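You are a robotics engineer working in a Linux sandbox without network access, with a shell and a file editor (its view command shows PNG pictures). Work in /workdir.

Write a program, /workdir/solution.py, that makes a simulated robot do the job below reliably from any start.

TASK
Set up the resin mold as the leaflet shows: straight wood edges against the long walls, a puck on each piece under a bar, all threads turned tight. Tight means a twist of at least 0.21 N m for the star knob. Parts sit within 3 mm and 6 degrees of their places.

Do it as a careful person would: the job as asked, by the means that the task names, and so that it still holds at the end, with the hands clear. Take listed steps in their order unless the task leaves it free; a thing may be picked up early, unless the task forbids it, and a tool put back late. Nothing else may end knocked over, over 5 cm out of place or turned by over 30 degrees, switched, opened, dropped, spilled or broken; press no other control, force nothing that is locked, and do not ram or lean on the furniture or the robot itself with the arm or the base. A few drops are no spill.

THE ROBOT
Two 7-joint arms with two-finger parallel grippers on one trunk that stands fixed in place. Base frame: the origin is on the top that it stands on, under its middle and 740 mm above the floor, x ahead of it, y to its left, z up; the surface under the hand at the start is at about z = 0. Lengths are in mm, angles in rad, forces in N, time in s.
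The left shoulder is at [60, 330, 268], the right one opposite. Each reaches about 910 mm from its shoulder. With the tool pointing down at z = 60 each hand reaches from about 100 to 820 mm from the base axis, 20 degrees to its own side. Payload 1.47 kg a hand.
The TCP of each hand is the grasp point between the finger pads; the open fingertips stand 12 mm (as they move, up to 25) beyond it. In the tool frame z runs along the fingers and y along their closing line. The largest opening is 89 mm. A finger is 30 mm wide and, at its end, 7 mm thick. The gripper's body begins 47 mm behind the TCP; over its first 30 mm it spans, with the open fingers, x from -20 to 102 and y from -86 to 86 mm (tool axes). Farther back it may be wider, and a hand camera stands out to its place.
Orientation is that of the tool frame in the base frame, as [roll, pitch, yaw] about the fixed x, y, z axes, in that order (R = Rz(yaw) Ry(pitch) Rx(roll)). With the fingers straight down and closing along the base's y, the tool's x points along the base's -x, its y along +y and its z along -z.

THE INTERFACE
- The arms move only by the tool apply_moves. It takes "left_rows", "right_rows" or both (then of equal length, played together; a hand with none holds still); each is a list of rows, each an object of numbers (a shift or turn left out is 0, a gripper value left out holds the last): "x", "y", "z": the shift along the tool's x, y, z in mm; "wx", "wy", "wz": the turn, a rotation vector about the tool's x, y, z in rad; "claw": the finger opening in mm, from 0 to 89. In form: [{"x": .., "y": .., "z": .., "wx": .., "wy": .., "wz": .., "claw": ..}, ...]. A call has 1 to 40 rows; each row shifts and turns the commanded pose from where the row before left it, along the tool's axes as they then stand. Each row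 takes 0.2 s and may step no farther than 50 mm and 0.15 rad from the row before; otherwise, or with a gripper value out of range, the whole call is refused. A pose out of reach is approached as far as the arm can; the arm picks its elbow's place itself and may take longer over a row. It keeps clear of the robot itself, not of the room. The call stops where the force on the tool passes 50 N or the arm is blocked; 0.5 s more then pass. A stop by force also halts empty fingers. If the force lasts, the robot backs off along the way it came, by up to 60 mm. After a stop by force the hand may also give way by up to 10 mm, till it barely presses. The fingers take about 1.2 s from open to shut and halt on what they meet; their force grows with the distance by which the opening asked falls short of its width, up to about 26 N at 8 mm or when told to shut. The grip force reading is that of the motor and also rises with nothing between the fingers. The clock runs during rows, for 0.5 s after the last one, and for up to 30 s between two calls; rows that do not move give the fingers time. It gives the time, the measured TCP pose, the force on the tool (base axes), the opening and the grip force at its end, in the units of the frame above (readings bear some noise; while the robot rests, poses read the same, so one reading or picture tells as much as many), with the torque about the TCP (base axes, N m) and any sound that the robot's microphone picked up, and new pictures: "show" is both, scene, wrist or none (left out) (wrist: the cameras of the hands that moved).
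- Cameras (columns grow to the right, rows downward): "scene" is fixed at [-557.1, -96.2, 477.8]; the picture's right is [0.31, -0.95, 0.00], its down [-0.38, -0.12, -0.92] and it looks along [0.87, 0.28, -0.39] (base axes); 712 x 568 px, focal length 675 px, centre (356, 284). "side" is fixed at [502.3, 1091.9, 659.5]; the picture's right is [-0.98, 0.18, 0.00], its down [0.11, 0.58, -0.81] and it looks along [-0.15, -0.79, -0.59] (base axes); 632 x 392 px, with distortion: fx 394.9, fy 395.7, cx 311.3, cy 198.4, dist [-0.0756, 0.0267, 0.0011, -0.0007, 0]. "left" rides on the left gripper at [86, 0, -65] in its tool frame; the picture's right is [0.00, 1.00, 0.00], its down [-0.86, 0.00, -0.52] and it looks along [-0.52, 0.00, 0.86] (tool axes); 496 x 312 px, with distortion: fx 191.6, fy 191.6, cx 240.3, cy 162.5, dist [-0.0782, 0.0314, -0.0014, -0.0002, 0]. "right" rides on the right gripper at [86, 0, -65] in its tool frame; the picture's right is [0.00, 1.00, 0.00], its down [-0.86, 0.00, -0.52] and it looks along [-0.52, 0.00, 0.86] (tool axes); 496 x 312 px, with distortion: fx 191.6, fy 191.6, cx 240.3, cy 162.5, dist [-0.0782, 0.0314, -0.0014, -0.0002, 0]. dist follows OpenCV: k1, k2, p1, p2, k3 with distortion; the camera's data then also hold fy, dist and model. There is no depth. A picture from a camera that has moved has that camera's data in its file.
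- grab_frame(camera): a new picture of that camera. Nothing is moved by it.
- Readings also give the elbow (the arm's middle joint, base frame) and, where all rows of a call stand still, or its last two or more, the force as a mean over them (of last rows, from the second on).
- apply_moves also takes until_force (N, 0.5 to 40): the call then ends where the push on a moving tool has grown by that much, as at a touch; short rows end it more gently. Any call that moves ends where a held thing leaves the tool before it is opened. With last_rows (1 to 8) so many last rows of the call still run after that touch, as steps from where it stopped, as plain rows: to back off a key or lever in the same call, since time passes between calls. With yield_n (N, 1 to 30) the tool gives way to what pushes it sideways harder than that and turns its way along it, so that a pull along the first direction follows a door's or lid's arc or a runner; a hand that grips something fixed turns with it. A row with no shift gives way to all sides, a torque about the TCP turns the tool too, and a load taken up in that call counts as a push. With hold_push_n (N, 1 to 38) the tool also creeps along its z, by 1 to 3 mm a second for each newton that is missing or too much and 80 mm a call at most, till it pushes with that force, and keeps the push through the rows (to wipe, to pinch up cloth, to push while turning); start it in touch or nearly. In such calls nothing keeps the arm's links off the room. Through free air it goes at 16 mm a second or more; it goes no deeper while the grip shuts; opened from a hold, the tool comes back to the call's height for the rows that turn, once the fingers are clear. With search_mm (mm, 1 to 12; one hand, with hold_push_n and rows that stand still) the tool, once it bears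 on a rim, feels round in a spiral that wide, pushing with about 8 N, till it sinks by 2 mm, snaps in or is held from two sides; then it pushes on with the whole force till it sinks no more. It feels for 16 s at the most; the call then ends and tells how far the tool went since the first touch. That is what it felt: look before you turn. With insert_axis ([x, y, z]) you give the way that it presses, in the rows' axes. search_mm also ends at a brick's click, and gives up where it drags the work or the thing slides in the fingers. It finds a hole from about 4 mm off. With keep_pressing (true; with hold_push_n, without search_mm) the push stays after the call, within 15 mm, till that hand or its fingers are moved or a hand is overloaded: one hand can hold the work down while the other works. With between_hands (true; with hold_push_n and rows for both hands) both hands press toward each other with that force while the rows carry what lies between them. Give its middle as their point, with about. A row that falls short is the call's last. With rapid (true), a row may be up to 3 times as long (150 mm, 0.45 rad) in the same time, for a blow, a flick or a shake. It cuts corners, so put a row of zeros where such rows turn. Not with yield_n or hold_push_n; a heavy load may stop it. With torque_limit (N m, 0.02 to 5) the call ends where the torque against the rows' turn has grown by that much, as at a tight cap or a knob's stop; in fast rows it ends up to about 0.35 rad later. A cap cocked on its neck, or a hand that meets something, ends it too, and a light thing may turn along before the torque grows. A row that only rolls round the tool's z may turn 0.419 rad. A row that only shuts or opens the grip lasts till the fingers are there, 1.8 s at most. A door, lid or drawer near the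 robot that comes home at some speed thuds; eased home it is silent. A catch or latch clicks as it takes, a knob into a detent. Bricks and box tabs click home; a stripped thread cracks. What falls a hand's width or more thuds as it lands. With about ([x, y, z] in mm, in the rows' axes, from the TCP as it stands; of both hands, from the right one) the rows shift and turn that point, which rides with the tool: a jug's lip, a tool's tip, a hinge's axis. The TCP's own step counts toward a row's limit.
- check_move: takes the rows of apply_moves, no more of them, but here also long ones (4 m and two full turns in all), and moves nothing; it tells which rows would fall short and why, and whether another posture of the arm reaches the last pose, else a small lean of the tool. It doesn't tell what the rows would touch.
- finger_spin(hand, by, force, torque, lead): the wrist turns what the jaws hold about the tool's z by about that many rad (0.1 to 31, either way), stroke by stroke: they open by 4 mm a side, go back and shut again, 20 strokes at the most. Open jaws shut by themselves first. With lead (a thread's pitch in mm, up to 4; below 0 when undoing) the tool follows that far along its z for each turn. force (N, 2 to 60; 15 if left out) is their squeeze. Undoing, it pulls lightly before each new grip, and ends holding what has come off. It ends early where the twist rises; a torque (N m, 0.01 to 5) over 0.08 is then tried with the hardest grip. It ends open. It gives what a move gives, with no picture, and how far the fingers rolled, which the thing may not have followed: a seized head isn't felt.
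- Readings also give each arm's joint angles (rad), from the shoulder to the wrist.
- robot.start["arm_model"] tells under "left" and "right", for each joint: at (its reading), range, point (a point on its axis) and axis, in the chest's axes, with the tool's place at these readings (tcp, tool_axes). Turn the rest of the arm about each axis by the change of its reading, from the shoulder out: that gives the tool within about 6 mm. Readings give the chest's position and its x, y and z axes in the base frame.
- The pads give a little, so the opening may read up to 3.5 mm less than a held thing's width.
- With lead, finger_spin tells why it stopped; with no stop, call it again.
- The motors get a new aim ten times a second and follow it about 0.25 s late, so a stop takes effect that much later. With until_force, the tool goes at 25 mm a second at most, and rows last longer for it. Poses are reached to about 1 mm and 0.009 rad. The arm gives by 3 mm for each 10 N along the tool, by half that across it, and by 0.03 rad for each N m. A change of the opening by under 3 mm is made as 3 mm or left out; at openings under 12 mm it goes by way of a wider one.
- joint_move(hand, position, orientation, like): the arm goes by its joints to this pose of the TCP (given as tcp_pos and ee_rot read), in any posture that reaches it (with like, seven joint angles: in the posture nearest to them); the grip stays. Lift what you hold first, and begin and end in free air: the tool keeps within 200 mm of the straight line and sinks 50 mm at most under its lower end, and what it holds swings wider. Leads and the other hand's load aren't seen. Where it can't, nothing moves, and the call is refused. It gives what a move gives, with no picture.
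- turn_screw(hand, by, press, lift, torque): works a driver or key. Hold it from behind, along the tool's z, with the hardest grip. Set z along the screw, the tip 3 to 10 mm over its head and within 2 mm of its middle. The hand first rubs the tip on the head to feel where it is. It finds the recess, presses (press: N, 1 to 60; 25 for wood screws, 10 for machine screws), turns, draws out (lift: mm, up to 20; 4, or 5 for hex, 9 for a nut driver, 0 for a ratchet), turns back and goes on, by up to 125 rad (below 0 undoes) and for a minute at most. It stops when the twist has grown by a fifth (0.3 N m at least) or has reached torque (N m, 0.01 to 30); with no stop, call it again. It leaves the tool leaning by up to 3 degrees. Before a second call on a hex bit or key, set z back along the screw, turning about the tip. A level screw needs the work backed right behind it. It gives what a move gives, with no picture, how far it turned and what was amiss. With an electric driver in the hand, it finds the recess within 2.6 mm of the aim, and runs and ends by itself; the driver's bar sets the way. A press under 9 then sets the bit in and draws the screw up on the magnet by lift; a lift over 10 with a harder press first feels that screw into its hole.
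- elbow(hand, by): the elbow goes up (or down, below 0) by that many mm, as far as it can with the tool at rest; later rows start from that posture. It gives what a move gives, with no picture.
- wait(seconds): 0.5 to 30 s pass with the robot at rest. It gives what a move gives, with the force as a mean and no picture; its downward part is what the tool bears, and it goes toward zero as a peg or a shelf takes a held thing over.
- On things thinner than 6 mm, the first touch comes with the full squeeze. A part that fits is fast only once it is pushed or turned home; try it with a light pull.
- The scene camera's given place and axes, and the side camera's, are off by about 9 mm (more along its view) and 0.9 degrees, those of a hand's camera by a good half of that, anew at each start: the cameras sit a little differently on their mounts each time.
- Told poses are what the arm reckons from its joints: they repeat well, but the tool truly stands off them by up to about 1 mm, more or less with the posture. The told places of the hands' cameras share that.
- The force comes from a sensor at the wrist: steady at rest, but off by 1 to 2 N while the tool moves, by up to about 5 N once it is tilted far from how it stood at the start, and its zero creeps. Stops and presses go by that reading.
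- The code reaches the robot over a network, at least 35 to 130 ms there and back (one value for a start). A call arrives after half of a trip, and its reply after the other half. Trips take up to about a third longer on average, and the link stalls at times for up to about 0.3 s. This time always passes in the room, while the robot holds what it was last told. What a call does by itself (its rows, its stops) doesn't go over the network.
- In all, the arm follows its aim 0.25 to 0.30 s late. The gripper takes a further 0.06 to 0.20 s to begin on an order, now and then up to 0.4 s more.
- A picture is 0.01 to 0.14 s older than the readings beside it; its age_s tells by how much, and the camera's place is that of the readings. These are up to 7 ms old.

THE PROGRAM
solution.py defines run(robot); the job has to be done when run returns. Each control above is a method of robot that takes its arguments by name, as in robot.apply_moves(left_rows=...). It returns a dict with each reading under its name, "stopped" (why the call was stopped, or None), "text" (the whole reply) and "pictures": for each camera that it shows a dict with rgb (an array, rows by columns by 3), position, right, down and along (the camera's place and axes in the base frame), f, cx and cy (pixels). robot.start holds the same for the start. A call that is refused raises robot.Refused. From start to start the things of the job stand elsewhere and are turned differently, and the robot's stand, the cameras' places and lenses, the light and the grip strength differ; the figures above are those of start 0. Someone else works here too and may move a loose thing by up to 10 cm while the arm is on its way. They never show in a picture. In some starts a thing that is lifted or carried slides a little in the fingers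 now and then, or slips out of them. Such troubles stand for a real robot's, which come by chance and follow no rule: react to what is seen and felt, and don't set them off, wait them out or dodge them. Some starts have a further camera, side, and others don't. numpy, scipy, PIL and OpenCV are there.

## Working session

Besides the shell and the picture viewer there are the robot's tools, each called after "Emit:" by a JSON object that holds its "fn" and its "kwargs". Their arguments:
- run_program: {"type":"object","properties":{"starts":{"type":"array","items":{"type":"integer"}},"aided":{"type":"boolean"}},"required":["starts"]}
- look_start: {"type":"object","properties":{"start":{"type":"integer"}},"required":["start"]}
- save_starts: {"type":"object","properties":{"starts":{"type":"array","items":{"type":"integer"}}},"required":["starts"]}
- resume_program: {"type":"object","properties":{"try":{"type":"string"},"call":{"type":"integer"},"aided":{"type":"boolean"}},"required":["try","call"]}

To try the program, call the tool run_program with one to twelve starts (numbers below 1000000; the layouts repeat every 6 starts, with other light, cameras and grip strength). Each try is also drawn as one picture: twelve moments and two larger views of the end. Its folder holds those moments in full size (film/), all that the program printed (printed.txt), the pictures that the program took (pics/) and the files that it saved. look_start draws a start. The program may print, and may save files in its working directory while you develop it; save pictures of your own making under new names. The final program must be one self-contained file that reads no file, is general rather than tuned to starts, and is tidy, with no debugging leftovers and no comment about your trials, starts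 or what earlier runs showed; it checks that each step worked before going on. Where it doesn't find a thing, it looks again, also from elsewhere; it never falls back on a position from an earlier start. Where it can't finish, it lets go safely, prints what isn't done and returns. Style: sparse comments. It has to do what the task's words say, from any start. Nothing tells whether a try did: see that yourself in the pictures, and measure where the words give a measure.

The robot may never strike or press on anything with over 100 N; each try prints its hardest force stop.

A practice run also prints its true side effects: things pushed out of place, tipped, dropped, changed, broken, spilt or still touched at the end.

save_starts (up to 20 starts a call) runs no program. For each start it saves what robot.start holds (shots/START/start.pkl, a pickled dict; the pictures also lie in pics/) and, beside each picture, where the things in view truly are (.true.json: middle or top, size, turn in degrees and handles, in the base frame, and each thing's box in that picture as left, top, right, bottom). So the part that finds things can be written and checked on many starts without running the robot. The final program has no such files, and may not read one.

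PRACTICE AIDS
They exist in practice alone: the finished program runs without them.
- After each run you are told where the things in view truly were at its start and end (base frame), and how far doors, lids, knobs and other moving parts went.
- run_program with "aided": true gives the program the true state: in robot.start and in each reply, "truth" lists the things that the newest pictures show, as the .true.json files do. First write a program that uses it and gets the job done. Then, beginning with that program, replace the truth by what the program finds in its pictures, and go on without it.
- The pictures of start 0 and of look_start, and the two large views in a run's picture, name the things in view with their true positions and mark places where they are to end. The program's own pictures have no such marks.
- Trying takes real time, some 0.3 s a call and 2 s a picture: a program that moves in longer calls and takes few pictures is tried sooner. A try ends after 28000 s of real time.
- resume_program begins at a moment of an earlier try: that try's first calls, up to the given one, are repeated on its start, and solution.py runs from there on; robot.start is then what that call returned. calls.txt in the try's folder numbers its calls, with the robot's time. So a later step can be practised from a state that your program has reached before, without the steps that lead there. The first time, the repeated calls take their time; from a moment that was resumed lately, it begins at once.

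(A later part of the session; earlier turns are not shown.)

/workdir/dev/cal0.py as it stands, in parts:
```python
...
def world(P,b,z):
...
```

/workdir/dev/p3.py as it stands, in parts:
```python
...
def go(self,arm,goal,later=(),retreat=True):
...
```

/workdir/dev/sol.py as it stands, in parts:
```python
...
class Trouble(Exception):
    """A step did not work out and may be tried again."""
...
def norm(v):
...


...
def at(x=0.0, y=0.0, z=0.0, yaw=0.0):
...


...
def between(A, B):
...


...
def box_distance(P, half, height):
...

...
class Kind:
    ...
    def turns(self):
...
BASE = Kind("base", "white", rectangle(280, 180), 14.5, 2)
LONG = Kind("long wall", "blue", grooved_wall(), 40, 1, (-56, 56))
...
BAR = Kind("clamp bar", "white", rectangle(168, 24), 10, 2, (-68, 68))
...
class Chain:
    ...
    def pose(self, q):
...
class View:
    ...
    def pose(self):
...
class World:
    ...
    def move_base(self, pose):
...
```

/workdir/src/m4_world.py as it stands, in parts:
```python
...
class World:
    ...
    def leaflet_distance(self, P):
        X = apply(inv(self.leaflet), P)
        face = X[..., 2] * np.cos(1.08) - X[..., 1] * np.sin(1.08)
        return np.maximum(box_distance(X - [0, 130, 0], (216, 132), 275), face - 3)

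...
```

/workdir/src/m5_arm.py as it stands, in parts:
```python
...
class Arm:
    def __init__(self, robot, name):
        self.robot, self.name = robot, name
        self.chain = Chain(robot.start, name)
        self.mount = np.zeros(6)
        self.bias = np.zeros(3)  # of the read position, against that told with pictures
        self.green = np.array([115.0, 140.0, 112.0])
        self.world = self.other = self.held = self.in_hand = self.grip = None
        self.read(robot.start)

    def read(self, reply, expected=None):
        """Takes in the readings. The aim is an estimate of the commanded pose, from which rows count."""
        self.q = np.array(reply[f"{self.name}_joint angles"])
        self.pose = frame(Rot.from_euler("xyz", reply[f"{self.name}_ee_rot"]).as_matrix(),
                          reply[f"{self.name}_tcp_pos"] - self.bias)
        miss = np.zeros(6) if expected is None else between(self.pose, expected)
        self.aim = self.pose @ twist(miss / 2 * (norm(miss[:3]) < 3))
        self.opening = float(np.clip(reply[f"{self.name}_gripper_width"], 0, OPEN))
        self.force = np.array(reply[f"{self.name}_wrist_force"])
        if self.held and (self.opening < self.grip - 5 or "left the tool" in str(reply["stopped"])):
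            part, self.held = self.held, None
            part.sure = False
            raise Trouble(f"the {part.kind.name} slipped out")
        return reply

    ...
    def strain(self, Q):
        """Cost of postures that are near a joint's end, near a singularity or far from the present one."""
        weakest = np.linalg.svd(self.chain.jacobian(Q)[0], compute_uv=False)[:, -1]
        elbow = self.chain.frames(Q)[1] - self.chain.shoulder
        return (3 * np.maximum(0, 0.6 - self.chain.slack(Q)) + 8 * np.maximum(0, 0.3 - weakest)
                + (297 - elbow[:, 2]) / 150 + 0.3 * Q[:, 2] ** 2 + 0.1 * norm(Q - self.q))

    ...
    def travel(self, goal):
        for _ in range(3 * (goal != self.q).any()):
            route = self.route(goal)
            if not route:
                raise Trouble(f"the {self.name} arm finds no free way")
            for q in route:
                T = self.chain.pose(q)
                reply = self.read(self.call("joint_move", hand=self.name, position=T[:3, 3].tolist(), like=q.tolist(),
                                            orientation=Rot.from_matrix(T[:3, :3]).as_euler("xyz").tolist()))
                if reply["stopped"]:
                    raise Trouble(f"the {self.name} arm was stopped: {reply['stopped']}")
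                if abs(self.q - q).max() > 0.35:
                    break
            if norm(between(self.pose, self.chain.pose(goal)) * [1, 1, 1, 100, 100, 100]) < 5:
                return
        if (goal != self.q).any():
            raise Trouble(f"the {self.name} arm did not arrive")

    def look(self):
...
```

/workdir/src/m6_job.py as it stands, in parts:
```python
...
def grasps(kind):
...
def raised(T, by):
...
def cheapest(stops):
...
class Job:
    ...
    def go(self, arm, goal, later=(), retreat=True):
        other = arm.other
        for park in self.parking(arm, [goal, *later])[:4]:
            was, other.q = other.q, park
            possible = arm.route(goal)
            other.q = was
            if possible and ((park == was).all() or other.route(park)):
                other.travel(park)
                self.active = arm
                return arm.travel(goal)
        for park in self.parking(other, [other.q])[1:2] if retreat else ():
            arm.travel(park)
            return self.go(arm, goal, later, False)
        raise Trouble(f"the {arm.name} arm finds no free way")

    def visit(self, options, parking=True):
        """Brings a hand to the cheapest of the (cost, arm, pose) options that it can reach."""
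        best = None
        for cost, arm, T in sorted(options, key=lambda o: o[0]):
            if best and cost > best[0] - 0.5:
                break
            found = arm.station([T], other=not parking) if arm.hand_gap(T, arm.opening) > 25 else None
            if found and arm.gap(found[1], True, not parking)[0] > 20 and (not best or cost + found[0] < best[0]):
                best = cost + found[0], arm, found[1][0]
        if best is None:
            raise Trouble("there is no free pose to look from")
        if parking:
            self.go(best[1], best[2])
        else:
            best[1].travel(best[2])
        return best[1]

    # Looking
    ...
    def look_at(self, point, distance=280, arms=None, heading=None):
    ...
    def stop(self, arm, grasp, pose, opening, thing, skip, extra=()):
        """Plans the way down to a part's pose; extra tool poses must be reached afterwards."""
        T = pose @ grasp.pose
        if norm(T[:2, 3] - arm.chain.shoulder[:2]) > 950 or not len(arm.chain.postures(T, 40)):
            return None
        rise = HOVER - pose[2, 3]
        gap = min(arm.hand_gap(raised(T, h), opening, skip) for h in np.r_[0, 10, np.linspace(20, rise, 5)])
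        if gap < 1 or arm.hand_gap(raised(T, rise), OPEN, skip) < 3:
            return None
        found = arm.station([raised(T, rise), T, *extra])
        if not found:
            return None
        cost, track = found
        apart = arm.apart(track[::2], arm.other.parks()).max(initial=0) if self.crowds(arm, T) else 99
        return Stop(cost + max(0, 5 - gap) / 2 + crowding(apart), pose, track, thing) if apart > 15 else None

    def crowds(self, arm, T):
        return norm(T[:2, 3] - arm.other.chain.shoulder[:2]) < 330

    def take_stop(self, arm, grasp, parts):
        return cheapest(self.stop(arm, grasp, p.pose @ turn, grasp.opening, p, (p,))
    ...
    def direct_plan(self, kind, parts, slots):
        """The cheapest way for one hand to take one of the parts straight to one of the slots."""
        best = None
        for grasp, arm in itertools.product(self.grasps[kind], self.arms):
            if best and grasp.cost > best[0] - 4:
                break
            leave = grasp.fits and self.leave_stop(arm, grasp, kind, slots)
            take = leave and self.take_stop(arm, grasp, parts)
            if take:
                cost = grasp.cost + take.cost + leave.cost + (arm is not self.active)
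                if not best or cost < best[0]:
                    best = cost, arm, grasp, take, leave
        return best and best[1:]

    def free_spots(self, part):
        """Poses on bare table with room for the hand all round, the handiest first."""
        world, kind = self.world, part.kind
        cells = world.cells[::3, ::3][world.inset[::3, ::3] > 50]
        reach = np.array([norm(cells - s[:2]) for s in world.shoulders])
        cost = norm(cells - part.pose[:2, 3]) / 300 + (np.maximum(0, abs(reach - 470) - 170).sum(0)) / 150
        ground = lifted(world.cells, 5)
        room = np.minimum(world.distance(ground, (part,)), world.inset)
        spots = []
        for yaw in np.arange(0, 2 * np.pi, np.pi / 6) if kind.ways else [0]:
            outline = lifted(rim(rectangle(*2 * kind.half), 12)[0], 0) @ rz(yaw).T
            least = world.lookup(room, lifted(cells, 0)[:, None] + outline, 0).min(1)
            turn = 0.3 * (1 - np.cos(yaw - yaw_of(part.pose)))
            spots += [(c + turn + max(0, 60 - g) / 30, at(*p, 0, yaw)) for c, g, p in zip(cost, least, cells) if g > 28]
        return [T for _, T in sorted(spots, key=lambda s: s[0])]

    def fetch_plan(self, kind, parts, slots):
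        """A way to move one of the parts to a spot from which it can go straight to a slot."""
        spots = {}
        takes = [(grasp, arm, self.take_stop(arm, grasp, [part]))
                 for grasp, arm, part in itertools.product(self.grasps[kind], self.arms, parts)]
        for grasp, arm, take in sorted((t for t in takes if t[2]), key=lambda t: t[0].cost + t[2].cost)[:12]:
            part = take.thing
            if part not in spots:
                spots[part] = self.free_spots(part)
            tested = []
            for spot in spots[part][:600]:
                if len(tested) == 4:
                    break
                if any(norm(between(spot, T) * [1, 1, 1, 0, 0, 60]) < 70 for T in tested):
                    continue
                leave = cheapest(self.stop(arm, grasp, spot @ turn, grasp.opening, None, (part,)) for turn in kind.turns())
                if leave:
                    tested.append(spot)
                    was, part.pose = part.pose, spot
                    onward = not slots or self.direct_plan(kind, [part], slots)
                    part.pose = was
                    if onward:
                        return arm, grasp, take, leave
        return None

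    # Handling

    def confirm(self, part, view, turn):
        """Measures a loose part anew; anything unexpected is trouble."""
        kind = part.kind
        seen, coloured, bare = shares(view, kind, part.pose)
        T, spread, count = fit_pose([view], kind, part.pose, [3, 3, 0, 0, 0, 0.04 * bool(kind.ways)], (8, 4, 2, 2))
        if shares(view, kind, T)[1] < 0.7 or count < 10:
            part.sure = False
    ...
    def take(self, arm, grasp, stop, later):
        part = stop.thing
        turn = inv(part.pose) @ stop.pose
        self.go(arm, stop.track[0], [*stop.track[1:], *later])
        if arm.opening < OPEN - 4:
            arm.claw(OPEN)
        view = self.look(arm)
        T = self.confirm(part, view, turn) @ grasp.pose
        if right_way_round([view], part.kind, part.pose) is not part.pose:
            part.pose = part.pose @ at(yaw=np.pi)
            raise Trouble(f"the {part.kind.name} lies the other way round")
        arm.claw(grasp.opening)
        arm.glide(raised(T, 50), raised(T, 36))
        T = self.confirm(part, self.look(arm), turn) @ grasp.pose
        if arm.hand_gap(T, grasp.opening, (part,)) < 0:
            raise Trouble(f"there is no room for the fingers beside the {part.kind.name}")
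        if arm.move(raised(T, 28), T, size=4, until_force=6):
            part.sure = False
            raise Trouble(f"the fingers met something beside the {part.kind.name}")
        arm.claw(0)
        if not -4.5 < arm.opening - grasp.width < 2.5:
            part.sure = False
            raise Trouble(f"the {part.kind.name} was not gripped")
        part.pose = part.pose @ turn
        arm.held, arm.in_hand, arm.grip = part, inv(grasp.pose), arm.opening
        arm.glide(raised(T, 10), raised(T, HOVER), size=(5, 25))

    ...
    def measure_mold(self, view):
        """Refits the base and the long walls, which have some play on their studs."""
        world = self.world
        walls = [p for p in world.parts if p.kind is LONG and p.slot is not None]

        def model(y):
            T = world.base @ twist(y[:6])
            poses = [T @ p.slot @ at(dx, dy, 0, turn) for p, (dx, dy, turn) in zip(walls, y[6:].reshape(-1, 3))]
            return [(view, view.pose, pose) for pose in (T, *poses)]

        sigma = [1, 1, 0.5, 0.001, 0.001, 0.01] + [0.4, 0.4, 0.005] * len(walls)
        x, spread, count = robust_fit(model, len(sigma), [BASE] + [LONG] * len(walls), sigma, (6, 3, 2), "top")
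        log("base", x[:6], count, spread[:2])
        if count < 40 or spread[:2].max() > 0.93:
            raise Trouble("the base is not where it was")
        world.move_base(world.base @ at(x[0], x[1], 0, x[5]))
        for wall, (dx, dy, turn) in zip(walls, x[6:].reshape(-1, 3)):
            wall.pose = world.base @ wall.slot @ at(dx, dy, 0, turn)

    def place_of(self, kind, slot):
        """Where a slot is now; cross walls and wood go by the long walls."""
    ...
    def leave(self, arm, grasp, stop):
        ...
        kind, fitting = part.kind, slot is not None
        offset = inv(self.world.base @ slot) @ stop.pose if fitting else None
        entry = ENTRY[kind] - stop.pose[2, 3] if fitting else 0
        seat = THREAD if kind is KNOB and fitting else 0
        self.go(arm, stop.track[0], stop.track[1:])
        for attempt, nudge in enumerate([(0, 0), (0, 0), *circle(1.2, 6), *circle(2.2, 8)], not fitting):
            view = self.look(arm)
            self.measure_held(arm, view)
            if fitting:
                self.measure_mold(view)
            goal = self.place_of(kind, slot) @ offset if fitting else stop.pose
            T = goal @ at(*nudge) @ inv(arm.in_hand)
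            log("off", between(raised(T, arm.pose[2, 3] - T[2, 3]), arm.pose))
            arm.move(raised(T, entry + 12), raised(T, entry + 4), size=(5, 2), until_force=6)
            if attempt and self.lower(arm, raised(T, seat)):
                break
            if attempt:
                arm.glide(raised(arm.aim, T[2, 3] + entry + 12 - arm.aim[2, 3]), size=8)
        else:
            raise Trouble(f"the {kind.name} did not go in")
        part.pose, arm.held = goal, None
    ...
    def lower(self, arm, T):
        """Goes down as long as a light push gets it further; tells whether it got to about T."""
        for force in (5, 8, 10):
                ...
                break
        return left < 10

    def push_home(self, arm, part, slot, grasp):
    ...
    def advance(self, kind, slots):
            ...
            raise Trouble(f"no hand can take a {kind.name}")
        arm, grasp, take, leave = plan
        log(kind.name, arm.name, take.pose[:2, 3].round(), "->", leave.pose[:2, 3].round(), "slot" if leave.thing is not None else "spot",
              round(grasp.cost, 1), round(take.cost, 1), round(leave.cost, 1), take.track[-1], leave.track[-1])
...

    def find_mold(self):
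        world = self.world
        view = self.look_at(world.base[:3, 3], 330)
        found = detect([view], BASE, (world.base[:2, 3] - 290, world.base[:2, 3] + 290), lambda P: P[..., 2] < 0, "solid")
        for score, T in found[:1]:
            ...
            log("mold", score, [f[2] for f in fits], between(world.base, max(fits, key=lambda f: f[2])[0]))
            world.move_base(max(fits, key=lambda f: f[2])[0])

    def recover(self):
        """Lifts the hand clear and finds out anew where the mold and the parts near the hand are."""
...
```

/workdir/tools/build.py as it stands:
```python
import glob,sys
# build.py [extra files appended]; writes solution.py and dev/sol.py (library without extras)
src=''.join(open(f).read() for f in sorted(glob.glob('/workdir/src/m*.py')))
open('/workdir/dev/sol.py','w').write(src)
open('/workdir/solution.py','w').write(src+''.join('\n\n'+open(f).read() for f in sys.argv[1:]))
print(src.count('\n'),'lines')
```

```bash
cd /workdir; python - <<'E'
p='src/m6_job.py'; s=open(p).read()
s=s.replace('''if self.crowds(arm, T) else 99
''','''if near else 99
''').replace('''        cost, track = found
        apart''','''        cost, track = found
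        near = norm(T[:2, 3] - arm.other.chain.shoulder[:2]) < 480
        apart''').replace('''    def crowds(self, arm, T):
        return norm(T[:2, 3] - arm.other.chain.shoulder[:2]) < 330

''','')
s=s.replace("        return best and best[1:]\n","        return best\n")
s=s.replace("cost = norm(cells - part.pose[:2, 3]) / 300 + (np","cost = (norm(cells - part.pose[:2, 3]) + norm(cells - world.base[:2, 3])) / 400 + (np")
old=s[s.index("        spots = {}\n"):s.index("    # Handling")]
new='''        spots, best = {}, None
        takes = [(grasp, arm, self.take_stop(arm, grasp, [part]))
                 for grasp, arm, part in itertools.product(self.grasps[kind], self.arms, parts)]
        for grasp, arm, take in sorted((t for t in takes if t[2]), key=lambda t: t[0].cost + t[2].cost)[:12]:
            part, tested = take.thing, []
            if part not in spots:
                spots[part] = self.free_spots(part)
            for spot in spots[part][:600]:
                if len(tested) == 4 or (best and grasp.cost + take.cost > best[0] - 9.5):
                    break
                if any(norm(between(spot, T) * [1, 1, 1, 0, 0, 60]) < 70 for T in tested):
                    continue
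                leave = cheapest(self.stop(arm, grasp, spot @ turn, grasp.opening, None, (part,)) for turn in kind.turns())
                if leave:
                    tested.append(spot)
                    was, part.pose = part.pose, spot
                    onward = self.direct_plan(kind, [part], slots) if slots else [6]
                    part.pose = was
                    cost = onward and grasp.cost + take.cost + leave.cost + onward[0]
                    if onward and (not best or cost < best[0]):
                        best = cost, arm, grasp, take, leave
        return best

'''
s=s.replace(old,new).replace("arm, grasp, take, leave = plan\n","arm, grasp, take, leave = plan[1:]\n")
s=s.replace("if attempt and self.lower(arm, raised(T, seat)):","if attempt and self.lower(arm, raised(T, seat)) < (3.5 if seat else 10):")
s=s.replace("tells whether it got to about T.","tells how far above T it ends.").replace("        return left < 10\n","        return left\n")
s=s.replace('''        raise Trouble(f"the {arm.name} arm finds no free way")
''','''        arm.shunned.append(goal)
        raise Trouble(f"the {arm.name} arm finds no free way")
''')
s=s.replace('''            raise Trouble(f"there is no room for''','''            arm.shunned.append(stop.track[0])
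            raise Trouble(f"there is no room for''').replace('''            part.sure = False
            raise Trouble(f"the fingers met''','''            arm.shunned.append(stop.track[0])
            raise Trouble(f"the fingers met''').replace('''            part.sure = False
            raise Trouble(f"the {part.kind.name} was not''','''            raise Trouble(f"the {part.kind.name} was not''')
open(p,'w').write(s)
p='src/m5_arm.py'; s=open(p).read()
s=s.replace('''0.3 * Q[:, 2] ** 2 + 0.1 * norm(Q - self.q))''','''0.3 * Q[:, 2] ** 2 + 2 * (Q[:, 5] < 0) + 0.1 * norm(Q - self.q)
                + sum(3 * np.exp(-2 * norm(Q - q) ** 2) for q in self.shunned))''')
s=s.replace('''        self.read(robot.start)
''','''        self.shunned = []  # postures that led to trouble
        self.read(robot.start)
''')
s=s.replace('''        if (goal != self.q).any():
            raise''','''        if (goal != self.q).any():
            self.shunned.append(goal)
            raise''')
open(p,'w').write(s)
p='src/m4_world.py'; s=open(p).read()
s=s.replace("return np.maximum(box_distance(X - [0, 130, 0], (216, 132), 275), face - 3)","return np.maximum(box_distance(X - [0, 130, 0], (216, 132), 275), face - 3) - X[..., 2].clip(0, 150) / 15")
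open(p,'w').write(s)
E
python tools/build.py; cd dev; rm snap/*; export OMP_NUM_THREADS=1; timeout 570 python -u p3.py 0 2 4  > a.log 2>&1 & timeout 570 python -u p3.py 1 3 5 > b.log 2>&1; wait; cat a.log b.log | cut -c1-300
```

```text
1517 lines
  trouble the base is not where it was 472
  trouble the star knob did not get tight 528
  trouble no hand can take a star knob 657
  trouble no hand can take a star knob 663
TROUBLE no hand can take a star knob
0 t 1574 calls 663 pics 146 cpu 122 bad 1 hits {('world', 'rows', 'left'): (190, np.float64(-1.1), [186.0, 300.0, 26.0], np.float64(3.5))}
2 t 1371 calls 570 pics 125 cpu 99 bad 0 hits {}
  trouble the base is not where it was 480
4 t 1381 calls 579 pics 126 cpu 102 bad 0 hits {}
  trouble the base is not where it was 475
  trouble the base is not where it was 546
  trouble no hand can take a star knob 629
  trouble no hand can take a star knob 636
TROUBLE no hand can take a star knob
1 t 1455 calls 636 pics 142 cpu 170 bad 1 hits {('world', 'joint', 'right'): (281, np.float64(-0.8), [401.0, -225.0, 207.0], np.float64(12.0)), ('world', 'rows', 'right'): (282, np.float64(-1.8), [401.0, -224.0, 189.0], np.float64(12.0))}
3 t 1176 calls 503 pics 114 cpu 70 bad 0 hits {}
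  trouble the star knob did not get tight 504
  trouble no hand can take a star knob 617
  trouble no hand can take a star knob 623
  trouble no hand can take a star knob 628
TROUBLE no hand can take a star knob
5 t 1518 calls 628 pics 149 cpu 109 bad 1 hits {('world', 'rows', 'left'): (504, np.float64(-5.1), [444.0, 169.0, 63.0], np.float64(3.5))}
```

```bash
cd /workdir; python - <<'E'
p='src/m6_job.py'; s=open(p).read()
s=s.replace('''        """Refits the base and the long walls, which have some play on their studs."""''','''        """Refits the base and what sits loosely on its studs; tells whether the picture bears that out."""''')
s=s.replace("walls = [p for p in world.parts if p.kind is LONG and p.slot is not None]","walls = [p for p in world.parts if p.kind in (LONG, BAR) and p.slot is not None]")
s=s.replace("[BASE] + [LONG] * len(walls)","[BASE] + [p.kind for p in walls]")
s=s.replace('''        if count < 40 or spread[:2].max() > 0.93:
            raise Trouble("the base is not where it was")
''','''        if count < 40 or spread[:2].max() > 0.93:
            return False
''').replace('''            wall.pose = world.base @ wall.slot @ at(dx, dy, 0, turn)
''','''            wall.pose = world.base @ wall.slot @ at(dx, dy, 0, turn)
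        return True
''')
s=s.replace('''            if fitting:
                self.measure_mold(view)
            goal =''','''            if fitting and not self.measure_mold(view) and not attempt:
                if self.find_mold([arm]) > 4:
                    raise Trouble("the base was moved")
                self.go(arm, stop.track[0], stop.track[1:])
            goal =''')
s=s.replace('''    def find_mold(self):
        world = self.world
        view = self.look_at(world.base[:3, 3], 330)
''','''    def find_mold(self, arms=None):
        """Seeks the mold about its last place, and tells how far it has moved."""
        world, was = self.world, self.world.base
        view = self.look_at(world.base[:3, 3], 330, arms)
''').replace('''            world.move_base(max(fits, key=lambda f: f[2])[0])
''','''            world.move_base(max(fits, key=lambda f: f[2])[0])
        return norm(between(was, world.base) * [1, 1, 1, 0, 0, 100])
''')
open(p,'w').write(s)
E
python tools/build.py dev/x_run.py; cd dev; export OMP_NUM_THREADS=1; ls snap | grep "^[15]_" | sort -V | tr '\n' ' '; timeout 570 python -u p3.py $(ls snap | grep "^1_4[3-6]" | head -1 | sed 's/.pkl//') 2>&1 | cut -c1-300
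```

```text
1522 lines
1_43.pkl 1_60.pkl 1_78.pkl 1_96.pkl 1_114.pkl 1_132.pkl 1_156.pkl 1_182.pkl 1_206.pkl 1_237.pkl 1_259.pkl 1_279.pkl 1_299.pkl 1_317.pkl 1_336.pkl 1_354.pkl 1_373.pkl 1_431.pkl 1_497.pkl 1_590.pkl 1_629.pkl 1_636.pkl 5_50.pkl 5_67.pkl 5_85.pkl 5_103.pkl 5_121.pkl 5_139.pkl 5_163.pkl 5_186.pkl 5_209.pkl 5_236.pkl 5_256.pkl 5_275.pkl 5_293.pkl 5_315.pkl 5_334.pkl 5_351.pkl 5_370.pkl 5_412.pkl 5_452.pkl 5_561.pkl 5_617.pkl 5_623.pkl 5_628.pkl   trouble the star knob did not get tight 468
  trouble no hand can take a star knob 574
  trouble no hand can take a star knob 581
  trouble no hand can take a star knob 586
TROUBLE no hand can take a star knob
1 t 1366 calls 586 pics 129 cpu 75 bad 1 hits {('world', 'joint', 'right'): (281, np.float64(-0.8), [401.0, -225.0, 207.0], np.float64(12.0)), ('world', 'rows', 'right'): (282, np.float64(-1.8), [401.0, -224.0, 189.0], np.float64(12.0))}
```

```bash
cd /workdir; ls; ls runs | tail -5; wc -l src/*.py solution.py dev/x_run.py
```

```text
dev
pics
runs
shots
solution.py
src
start0
tools
view
016_start3
017_start3
018_start3
019_start3
020_start3
   180 src/m1_geo.py
   131 src/m2_kin.py
   272 src/m3_vision.py
   103 src/m4_world.py
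   292 src/m5_arm.py
   544 src/m6_job.py
  1548 solution.py
    24 dev/x_run.py
  3094 total
```

```bash
cd /workdir; cat src/m1_geo.py src/m2_kin.py
```

```text
"""Sets up the resin mold: walls, wood, pucks, bars and star knobs. Lengths in mm."""
import itertools
import re
from functools import reduce

import cv2
import numpy as np
from scipy import ndimage
from scipy.sparse.csgraph import dijkstra
from scipy.spatial.transform import Rotation as Rot


class Trouble(Exception):
    """A step did not work out and may be tried again."""


def log(*a):
    pass


# ---------------------------------------------------------------- geometry

def norm(v):
    return np.sqrt(np.einsum("...i,...i", v, v))


def unit(v):
    return v / np.maximum(norm(v), 1e-9)[..., None]


def rz(a):
    c, s, o = np.cos(a), np.sin(a), np.zeros_like(a, float)
    return np.stack([c, -s, o, s, c, o, o, o, o + 1], -1).reshape(np.shape(a) + (3, 3))


def ry(a):
    c, s, o = np.cos(a), np.sin(a), np.zeros_like(a, float)
    return np.stack([c, o, s, o, o + 1, o, -s, o, c], -1).reshape(np.shape(a) + (3, 3))


def frame(R, p=(0, 0, 0)):
    T = np.eye(4)
    T[:3, :3], T[:3, 3] = R, p
    return T


def at(x=0.0, y=0.0, z=0.0, yaw=0.0):
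    return frame(rz(yaw), (x, y, z))


def twist(v):
    return frame(Rot.from_rotvec(v[3:]).as_matrix(), v[:3])


def inv(T):
    return frame(T[:3, :3].T, -T[:3, :3].T @ T[:3, 3])


def apply(T, P):
    return P @ T[:3, :3].T + T[:3, 3]


def between(A, B):
    D = inv(A) @ B
    return np.r_[D[:3, 3], Rot.from_matrix(D[:3, :3]).as_rotvec()]


def yaw_of(T):
    return np.arctan2(T[1, 0], T[0, 0])


def lifted(P, z):
    return np.concatenate([P, np.full(P.shape[:-1] + (1,), float(z))], -1)


def beyond(*excess):
    """Signed distance from a solid, given how far points lie outside it in each direction."""
    return np.sqrt(sum(np.maximum(d, 0) ** 2 for d in excess)) + np.minimum(reduce(np.maximum, excess), 0)


def box_distance(P, half, height):
    return beyond(abs(P[..., 0]) - half[0], abs(P[..., 1]) - half[1], abs(P[..., 2] - height / 2) - height / 2)


def post_distance(P, x, y, radius, top):
    return beyond(np.sqrt((P[..., 0] - x) ** 2 + (P[..., 1] - y) ** 2) - radius, P[..., 2] - top)


def ball_gaps(C, r, D, s):
    """Clearance of each ball (C, r) from the balls (D, s), for many postures."""
    square = norm(C)[:, None] ** 2 + norm(D)[..., None] ** 2 - 2 * D @ C.swapaxes(1, 2)
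    return (np.sqrt(abs(square)) - s[:, None]).min(1) - r


def grid(low, high, cell):
    return np.stack(np.meshgrid(*[np.arange(a, b, cell) for a, b in zip(low, high)], indexing="ij"), -1)


def rectangle(length, width):
    return np.array([[-1, -1], [1, -1], [1, 1], [-1, 1]]) * [length / 2, width / 2]


def circle(radius, count=24):
    a = np.linspace(0, 2 * np.pi, count, endpoint=False)
    return radius * np.c_[np.cos(a), np.sin(a)]


def rim(polygon, step):
    """Points along a counterclockwise polygon and their outward normals."""
    points, normals = [], []
    for a, b in zip(polygon, np.roll(polygon, -1, 0)):
        count = max(1, int(norm(b - a) / step))
        for t in (np.arange(count) + 1) / (count + 1):
            points.append(a + t * (b - a))
            normals.append(unit(b - a)[::-1] * [1, -1])
    return np.array(points), np.array(normals)


# ---------------------------------------------------------------- the kit

class Kind:
    def __init__(self, name, colour, outline, height, ways, holes=(), bore=3.6, foot=0):
        self.name, self.colour, self.outline, self.height = name, colour, outline, height
        self.ways = ways  # orientations that look alike; 0 for round parts
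        self.foot = foot  # height at which the outline begins
        self.half = abs(outline).max(0)
        self.points, self.normals = rim(outline, 2 if self.half[1] < 30 else 3)
        self.bores = np.array([p + (x, 0) for x in holes for p in circle(bore, 16)]).reshape(-1, 2)
        self.bore_normals = np.tile(-circle(1, 16), (len(holes), 1))
        cells = grid(0.8 - self.half, self.half, 1.5 if self.half[1] < 30 else 10).reshape(-1, 2)
        depth, turned = (np.array([cv2.pointPolygonTest(np.float32(outline), p, True) for p in (s * cells).tolist()])
                         for s in (1, -1))
        self.inside = cells[depth > 2]
        self.notches = cells[(depth < -1) & (turned > 1.5)]

    def turns(self):
        count = self.ways or 12
        return [at(yaw=2 * np.pi * i / count) for i in range(count)]

    def distance(self, P):
        if self.ways:
            return box_distance(P, self.half, self.height)
        return beyond(norm(P[..., :2]) - self.half[0], abs(P[..., 2] - self.height / 2) - self.height / 2)


def grooved_wall():
    notches = [[(x + 6.5, 10), (x + 6.5, 5), (x - 6.5, 5), (x - 6.5, 10)] for x in (112, 0, -112)]
    return np.array([(-128, -10), (128, -10), (128, 10), *sum(notches, []), (-128, 10)], float)


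def live_edge(widths):
    x = np.r_[-49, np.arange(-45, 46, 5), 49]
    y = np.r_[widths[0], widths, widths[-1]] - 20.5
    return np.array([(-49, -20.5), (49, -20.5), *zip(x[::-1], y[::-1])])


BASE = Kind("base", "white", rectangle(280, 180), 14.5, 2)
LONG = Kind("long wall", "blue", grooved_wall(), 40, 1, (-56, 56))
CROSS = Kind("cross wall", "blue", rectangle(124, 12), 40, 2)
WALNUT = Kind("walnut piece", "brown", live_edge(
    [31.4, 30.4, 30.3, 31, 31.8, 32.2, 32.3, 32.7, 34, 36.6, 39.2, 40.4, 40.5, 39.9, 39.2, 39, 39, 38.1, 36.5]), 24, 1)
MAPLE = Kind("maple piece", "tan", live_edge(
    [32.8, 34, 36, 38.5, 40.4, 40.8, 40.5, 39.6, 39.2, 39.2, 38.8, 37.4, 35.5, 33, 31.4, 30.6, 31.2, 31.8, 32.4]), 24, 1)
PUCK = Kind("puck", "red", circle(12.5), 16, 0)
BAR = Kind("clamp bar", "white", rectangle(168, 24), 10, 2, (-68, 68))
KNOB = Kind("star knob", "black", circle(14.6), 20, 0, (0,), bore=3.0, foot=8)

STUDS = [(x, y) for x in (-56, 56) for y in (-68, 68)]
STUD_TOP = 79

# The leaflet's steps: each kind and its places on the base, whose +y points to the leaflet.
STEPS = [
    (LONG, [at(0, 68, 15, np.pi), at(0, -68, 15)]),
    (CROSS, [at(x, 0, 15, np.pi / 2) for x in (0, -112, 112)]),
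    (WALNUT, [at(x, -37.5, 15) for x in (-56, 56)]),
    (MAPLE, [at(x, 37.5, 15, np.pi) for x in (-56, 56)]),
    (PUCK, [at(x, y, 39) for x in (-56, 56) for y in (-40, 40)]),
    (BAR, [at(x, 0, 55, np.pi / 2) for x in (-56, 56)]),
    (KNOB, [at(x, y, 65) for x, y in STUDS]),
]


# ---------------------------------------------------------------- the robot's shape

UPPER = np.array([52.5, 0, 293.0])
FORE = np.array([-77.5, 0, 342.5])
HAND = np.array([-76.0, 0, 246.8])
FLIP = np.diag([-1.0, -1.0, 1.0])
DOWN = np.diag([1.0, -1.0, -1.0])
CAMERA = frame(ry(-0.543) @ rz(np.pi / 2), (85.7, 0, -65.2))
OPEN = 89.0

# Capsules of the left arm: link, both ends, radius.
LINKS = [
    (0, (0, 0, -110), (0, 20, 0), 46), (1, (0, -72, 0), (0, -72, 95), 46), (1, (0, -36, 105), (0, 0, 115), 46),
    (1, (0, 0, 150), (0, 0, 220), 45), (2, (-30, -8, -40), (0, -20, 0), 45), (3, (0, 55, 0), (-77.5, 35, 70), 44),
    (3, (-77.5, 0, 100), (-77.5, 0, 170), 42), (4, (0, 20, -140), (0, 40, -110), 36),
    (4, (0, 40, -75), (0, 40, 0), 35), (5, (0, -25, 0), (-76, 0, 0), 43), (5, (-76, 0, 35), (-76, 0, 100), 41)]


def reach_of_tips(opening):
    return np.sqrt(54.7 ** 2 - (opening / 2 - 9.5) ** 2) - 30


def hand_balls(opening):
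    """The gripper as balls (x, y, z, radius) in the tool frame."""
    tip, y = reach_of_tips(opening), opening / 2
    side = [(x, y + 3.5, tip - z, 3.5) for x in np.linspace(-12, 12, 5) for z in (3, 9, 16, 24, 33, 42)]
    side += [(x, y + r, tip - z, r) for x in (-3, 3) for z, r in ((17, 6), (24, 6), (32, 6), (43, 7.5), (58, 13))]
    side += [(x, 37 + 0.81 * y, tip - z, 12) for x in (-6, 6) for z in (68, 80)]
    side += [(0, 45, -88, 18), (0, 24, -68, 24), (0, 16, -100, 33), (0, 12, -130, 35)]
    side += [(-46, 9, z, 17) for z in (-91, -109)]
    middle = [(0, 0, -68, 24), (91, 0, -81, 25), (60, 0, -105, 10)]
    return np.vstack([side, np.array(side) * [1, -1, 1, 1], middle])


class Chain:
    def __init__(self, start, hand):
        model = start["arm_model"][hand]
        self.shoulder = np.add(model["point"][0], start["chest position"])
        self.range = np.array(model["range"])
        up = np.sign(model["axis"][0][2])
        self.sign = np.array([up, 1, up, 1, up, 1, up])
        balls = [(link, p * [1, -up, 1], r) for link, a, b, r in LINKS
                 for p in np.linspace(a, b, 2 + int(norm(np.subtract(a, b)) / 45))]
        self.link, self.centre, self.radius = map(np.array, zip(*balls))

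    def frames(self, q):
        q = np.asarray(q) * self.sign
        R, axes = np.eye(3), []
        for j in range(7):
            R = R @ (ry if j % 2 else rz)(q[..., j])
            axes.append(R)
        elbow = self.shoulder + axes[2] @ UPPER
        wrist = elbow + axes[3] @ FORE
        return axes, elbow, wrist, wrist + axes[5] @ HAND, R @ FLIP

    def pose(self, q):
        p, R = self.frames(q)[3:]
        return frame(R, p)

    def balls(self, Q, hand):
        """Centres and radii of the balls of the arm and of the given hand, for many postures."""
        axes, elbow, wrist, p, R = self.frames(Q)
        origins = [0 * elbow + self.shoulder, elbow, wrist]
        parts = [origins[k // 2][:, None] + self.centre[self.link == k] @ axes[k].swapaxes(1, 2) for k in range(6)]
        parts.append(p[:, None] + hand[:, :3] @ R.swapaxes(1, 2))
        return np.concatenate(parts, 1), np.r_[self.radius, hand[:, 3]]

    def postures(self, T, count=120):
        """The postures that reach a tool pose, sampled over the last joint."""
        q7 = np.linspace(-2.85, 2.85, count)
        R6 = T[:3, :3] @ FLIP @ rz(-q7)
        reach = T[:3, 3] - R6 @ HAND - self.shoulder
        l1, l2 = norm(UPPER), norm(FORE)
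        bend = (norm(reach) ** 2 - l1 ** 2 - l2 ** 2) / (2 * l1 * l2)
        keep = abs(bend) < 0.985
        q7, R6, u = q7[keep], R6[keep], unit(reach[keep])
        q4 = np.arccos(bend[keep]) + np.arctan2(UPPER[0], UPPER[2]) - np.arctan2(FORE[0], FORE[2])
        w = unit(UPPER + ry(q4) @ FORE)
        fore = ry(q4)[..., 2]
        along = (fore * w).sum(-1)
        across = fore - along[:, None] * w
        lean = (R6[..., 1] * u).sum(-1)
        e1 = R6[..., 1] - lean[:, None] * u
        cos = -along * lean / np.maximum(norm(across) * norm(e1), 1e-9)
        e1, across = unit(e1), unit(across)
        found = []
        for side in (1, -1):
            n = cos[:, None] * e1 + side * np.sqrt(np.clip(1 - cos ** 2, 0, 1))[:, None] * np.cross(u, e1)
            R3 = np.stack([u, n, np.cross(u, n)], -1) @ np.stack([w, across, np.cross(w, across)], -2)
            M = (R3 @ ry(q4)).swapaxes(1, 2) @ R6
            q5, q6 = np.arctan2(-M[:, 0, 1], M[:, 1, 1]), np.arctan2(-M[:, 2, 0], M[:, 2, 2])
            for s in (1, -1):
                q1 = np.arctan2(s * R3[:, 1, 2], s * R3[:, 0, 2])
                q2 = s * np.arccos(np.clip(R3[:, 2, 2], -1, 1))
                q3 = np.arctan2(s * R3[:, 2, 1], -s * R3[:, 2, 0])
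                found.append((np.stack([q1, q2, q3, q4, q5, q6, q7], -1) * self.sign)[abs(cos) <= 1])
        Q = np.concatenate(found)
        return Q[(self.slack(Q) > 0.2) & (abs(Q[:, 2]) < 1.9) & (abs(Q[:, 4]) < 1.9)]

    def folded(self, radius, z):
        """The plain posture with the tool straight down, so far ahead of the shoulder and so high."""
        wrist = np.array([radius + HAND[0], z + HAND[2] - self.shoulder[2]])
        l1, l2 = norm(UPPER), norm(FORE)
        bend = np.arccos((wrist @ wrist - l1 ** 2 - l2 ** 2) / (2 * l1 * l2))
        q2 = np.arctan2(*wrist) - np.arctan2(l2 * np.sin(bend), l1 + l2 * np.cos(bend)) - np.arctan2(*UPPER[::2])
        q4 = bend + np.arctan2(*UPPER[::2]) - np.arctan2(*FORE[::2])
        return np.array([0, q2, 0, q4, 0, np.pi - q2 - q4, 0])

    def slack(self, q):
        return np.minimum(q - self.range[:, 0], self.range[:, 1] - q).min(-1)

    def jacobian(self, q):
        axes, elbow, wrist, p, R = self.frames(q)
        pivots = [self.shoulder] * 3 + [elbow, wrist, wrist, p]
        columns = []
        for j in range(7):
            axis = axes[j][..., 1 if j % 2 else 2] * self.sign[j]
            columns.append(np.concatenate([np.cross(axis, p - pivots[j]) / 300, axis], -1))
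        return np.stack(columns, -1), p, R

    def follow(self, q, T):
        """The posture that a short straight move to T leads to."""
        for _ in range(3):
            J, p, R = self.jacobian(q)
            turn = Rot.from_matrix(T[:3, :3] @ R.swapaxes(-1, -2)).as_rotvec()
            error = np.concatenate([(T[:3, 3] - p) / 300, turn], -1)
            Jt = J.swapaxes(-1, -2)
            q = q + (Jt @ np.linalg.solve(J @ Jt + 1e-4 * np.eye(6), error[..., None]))[..., 0]
        return q
```

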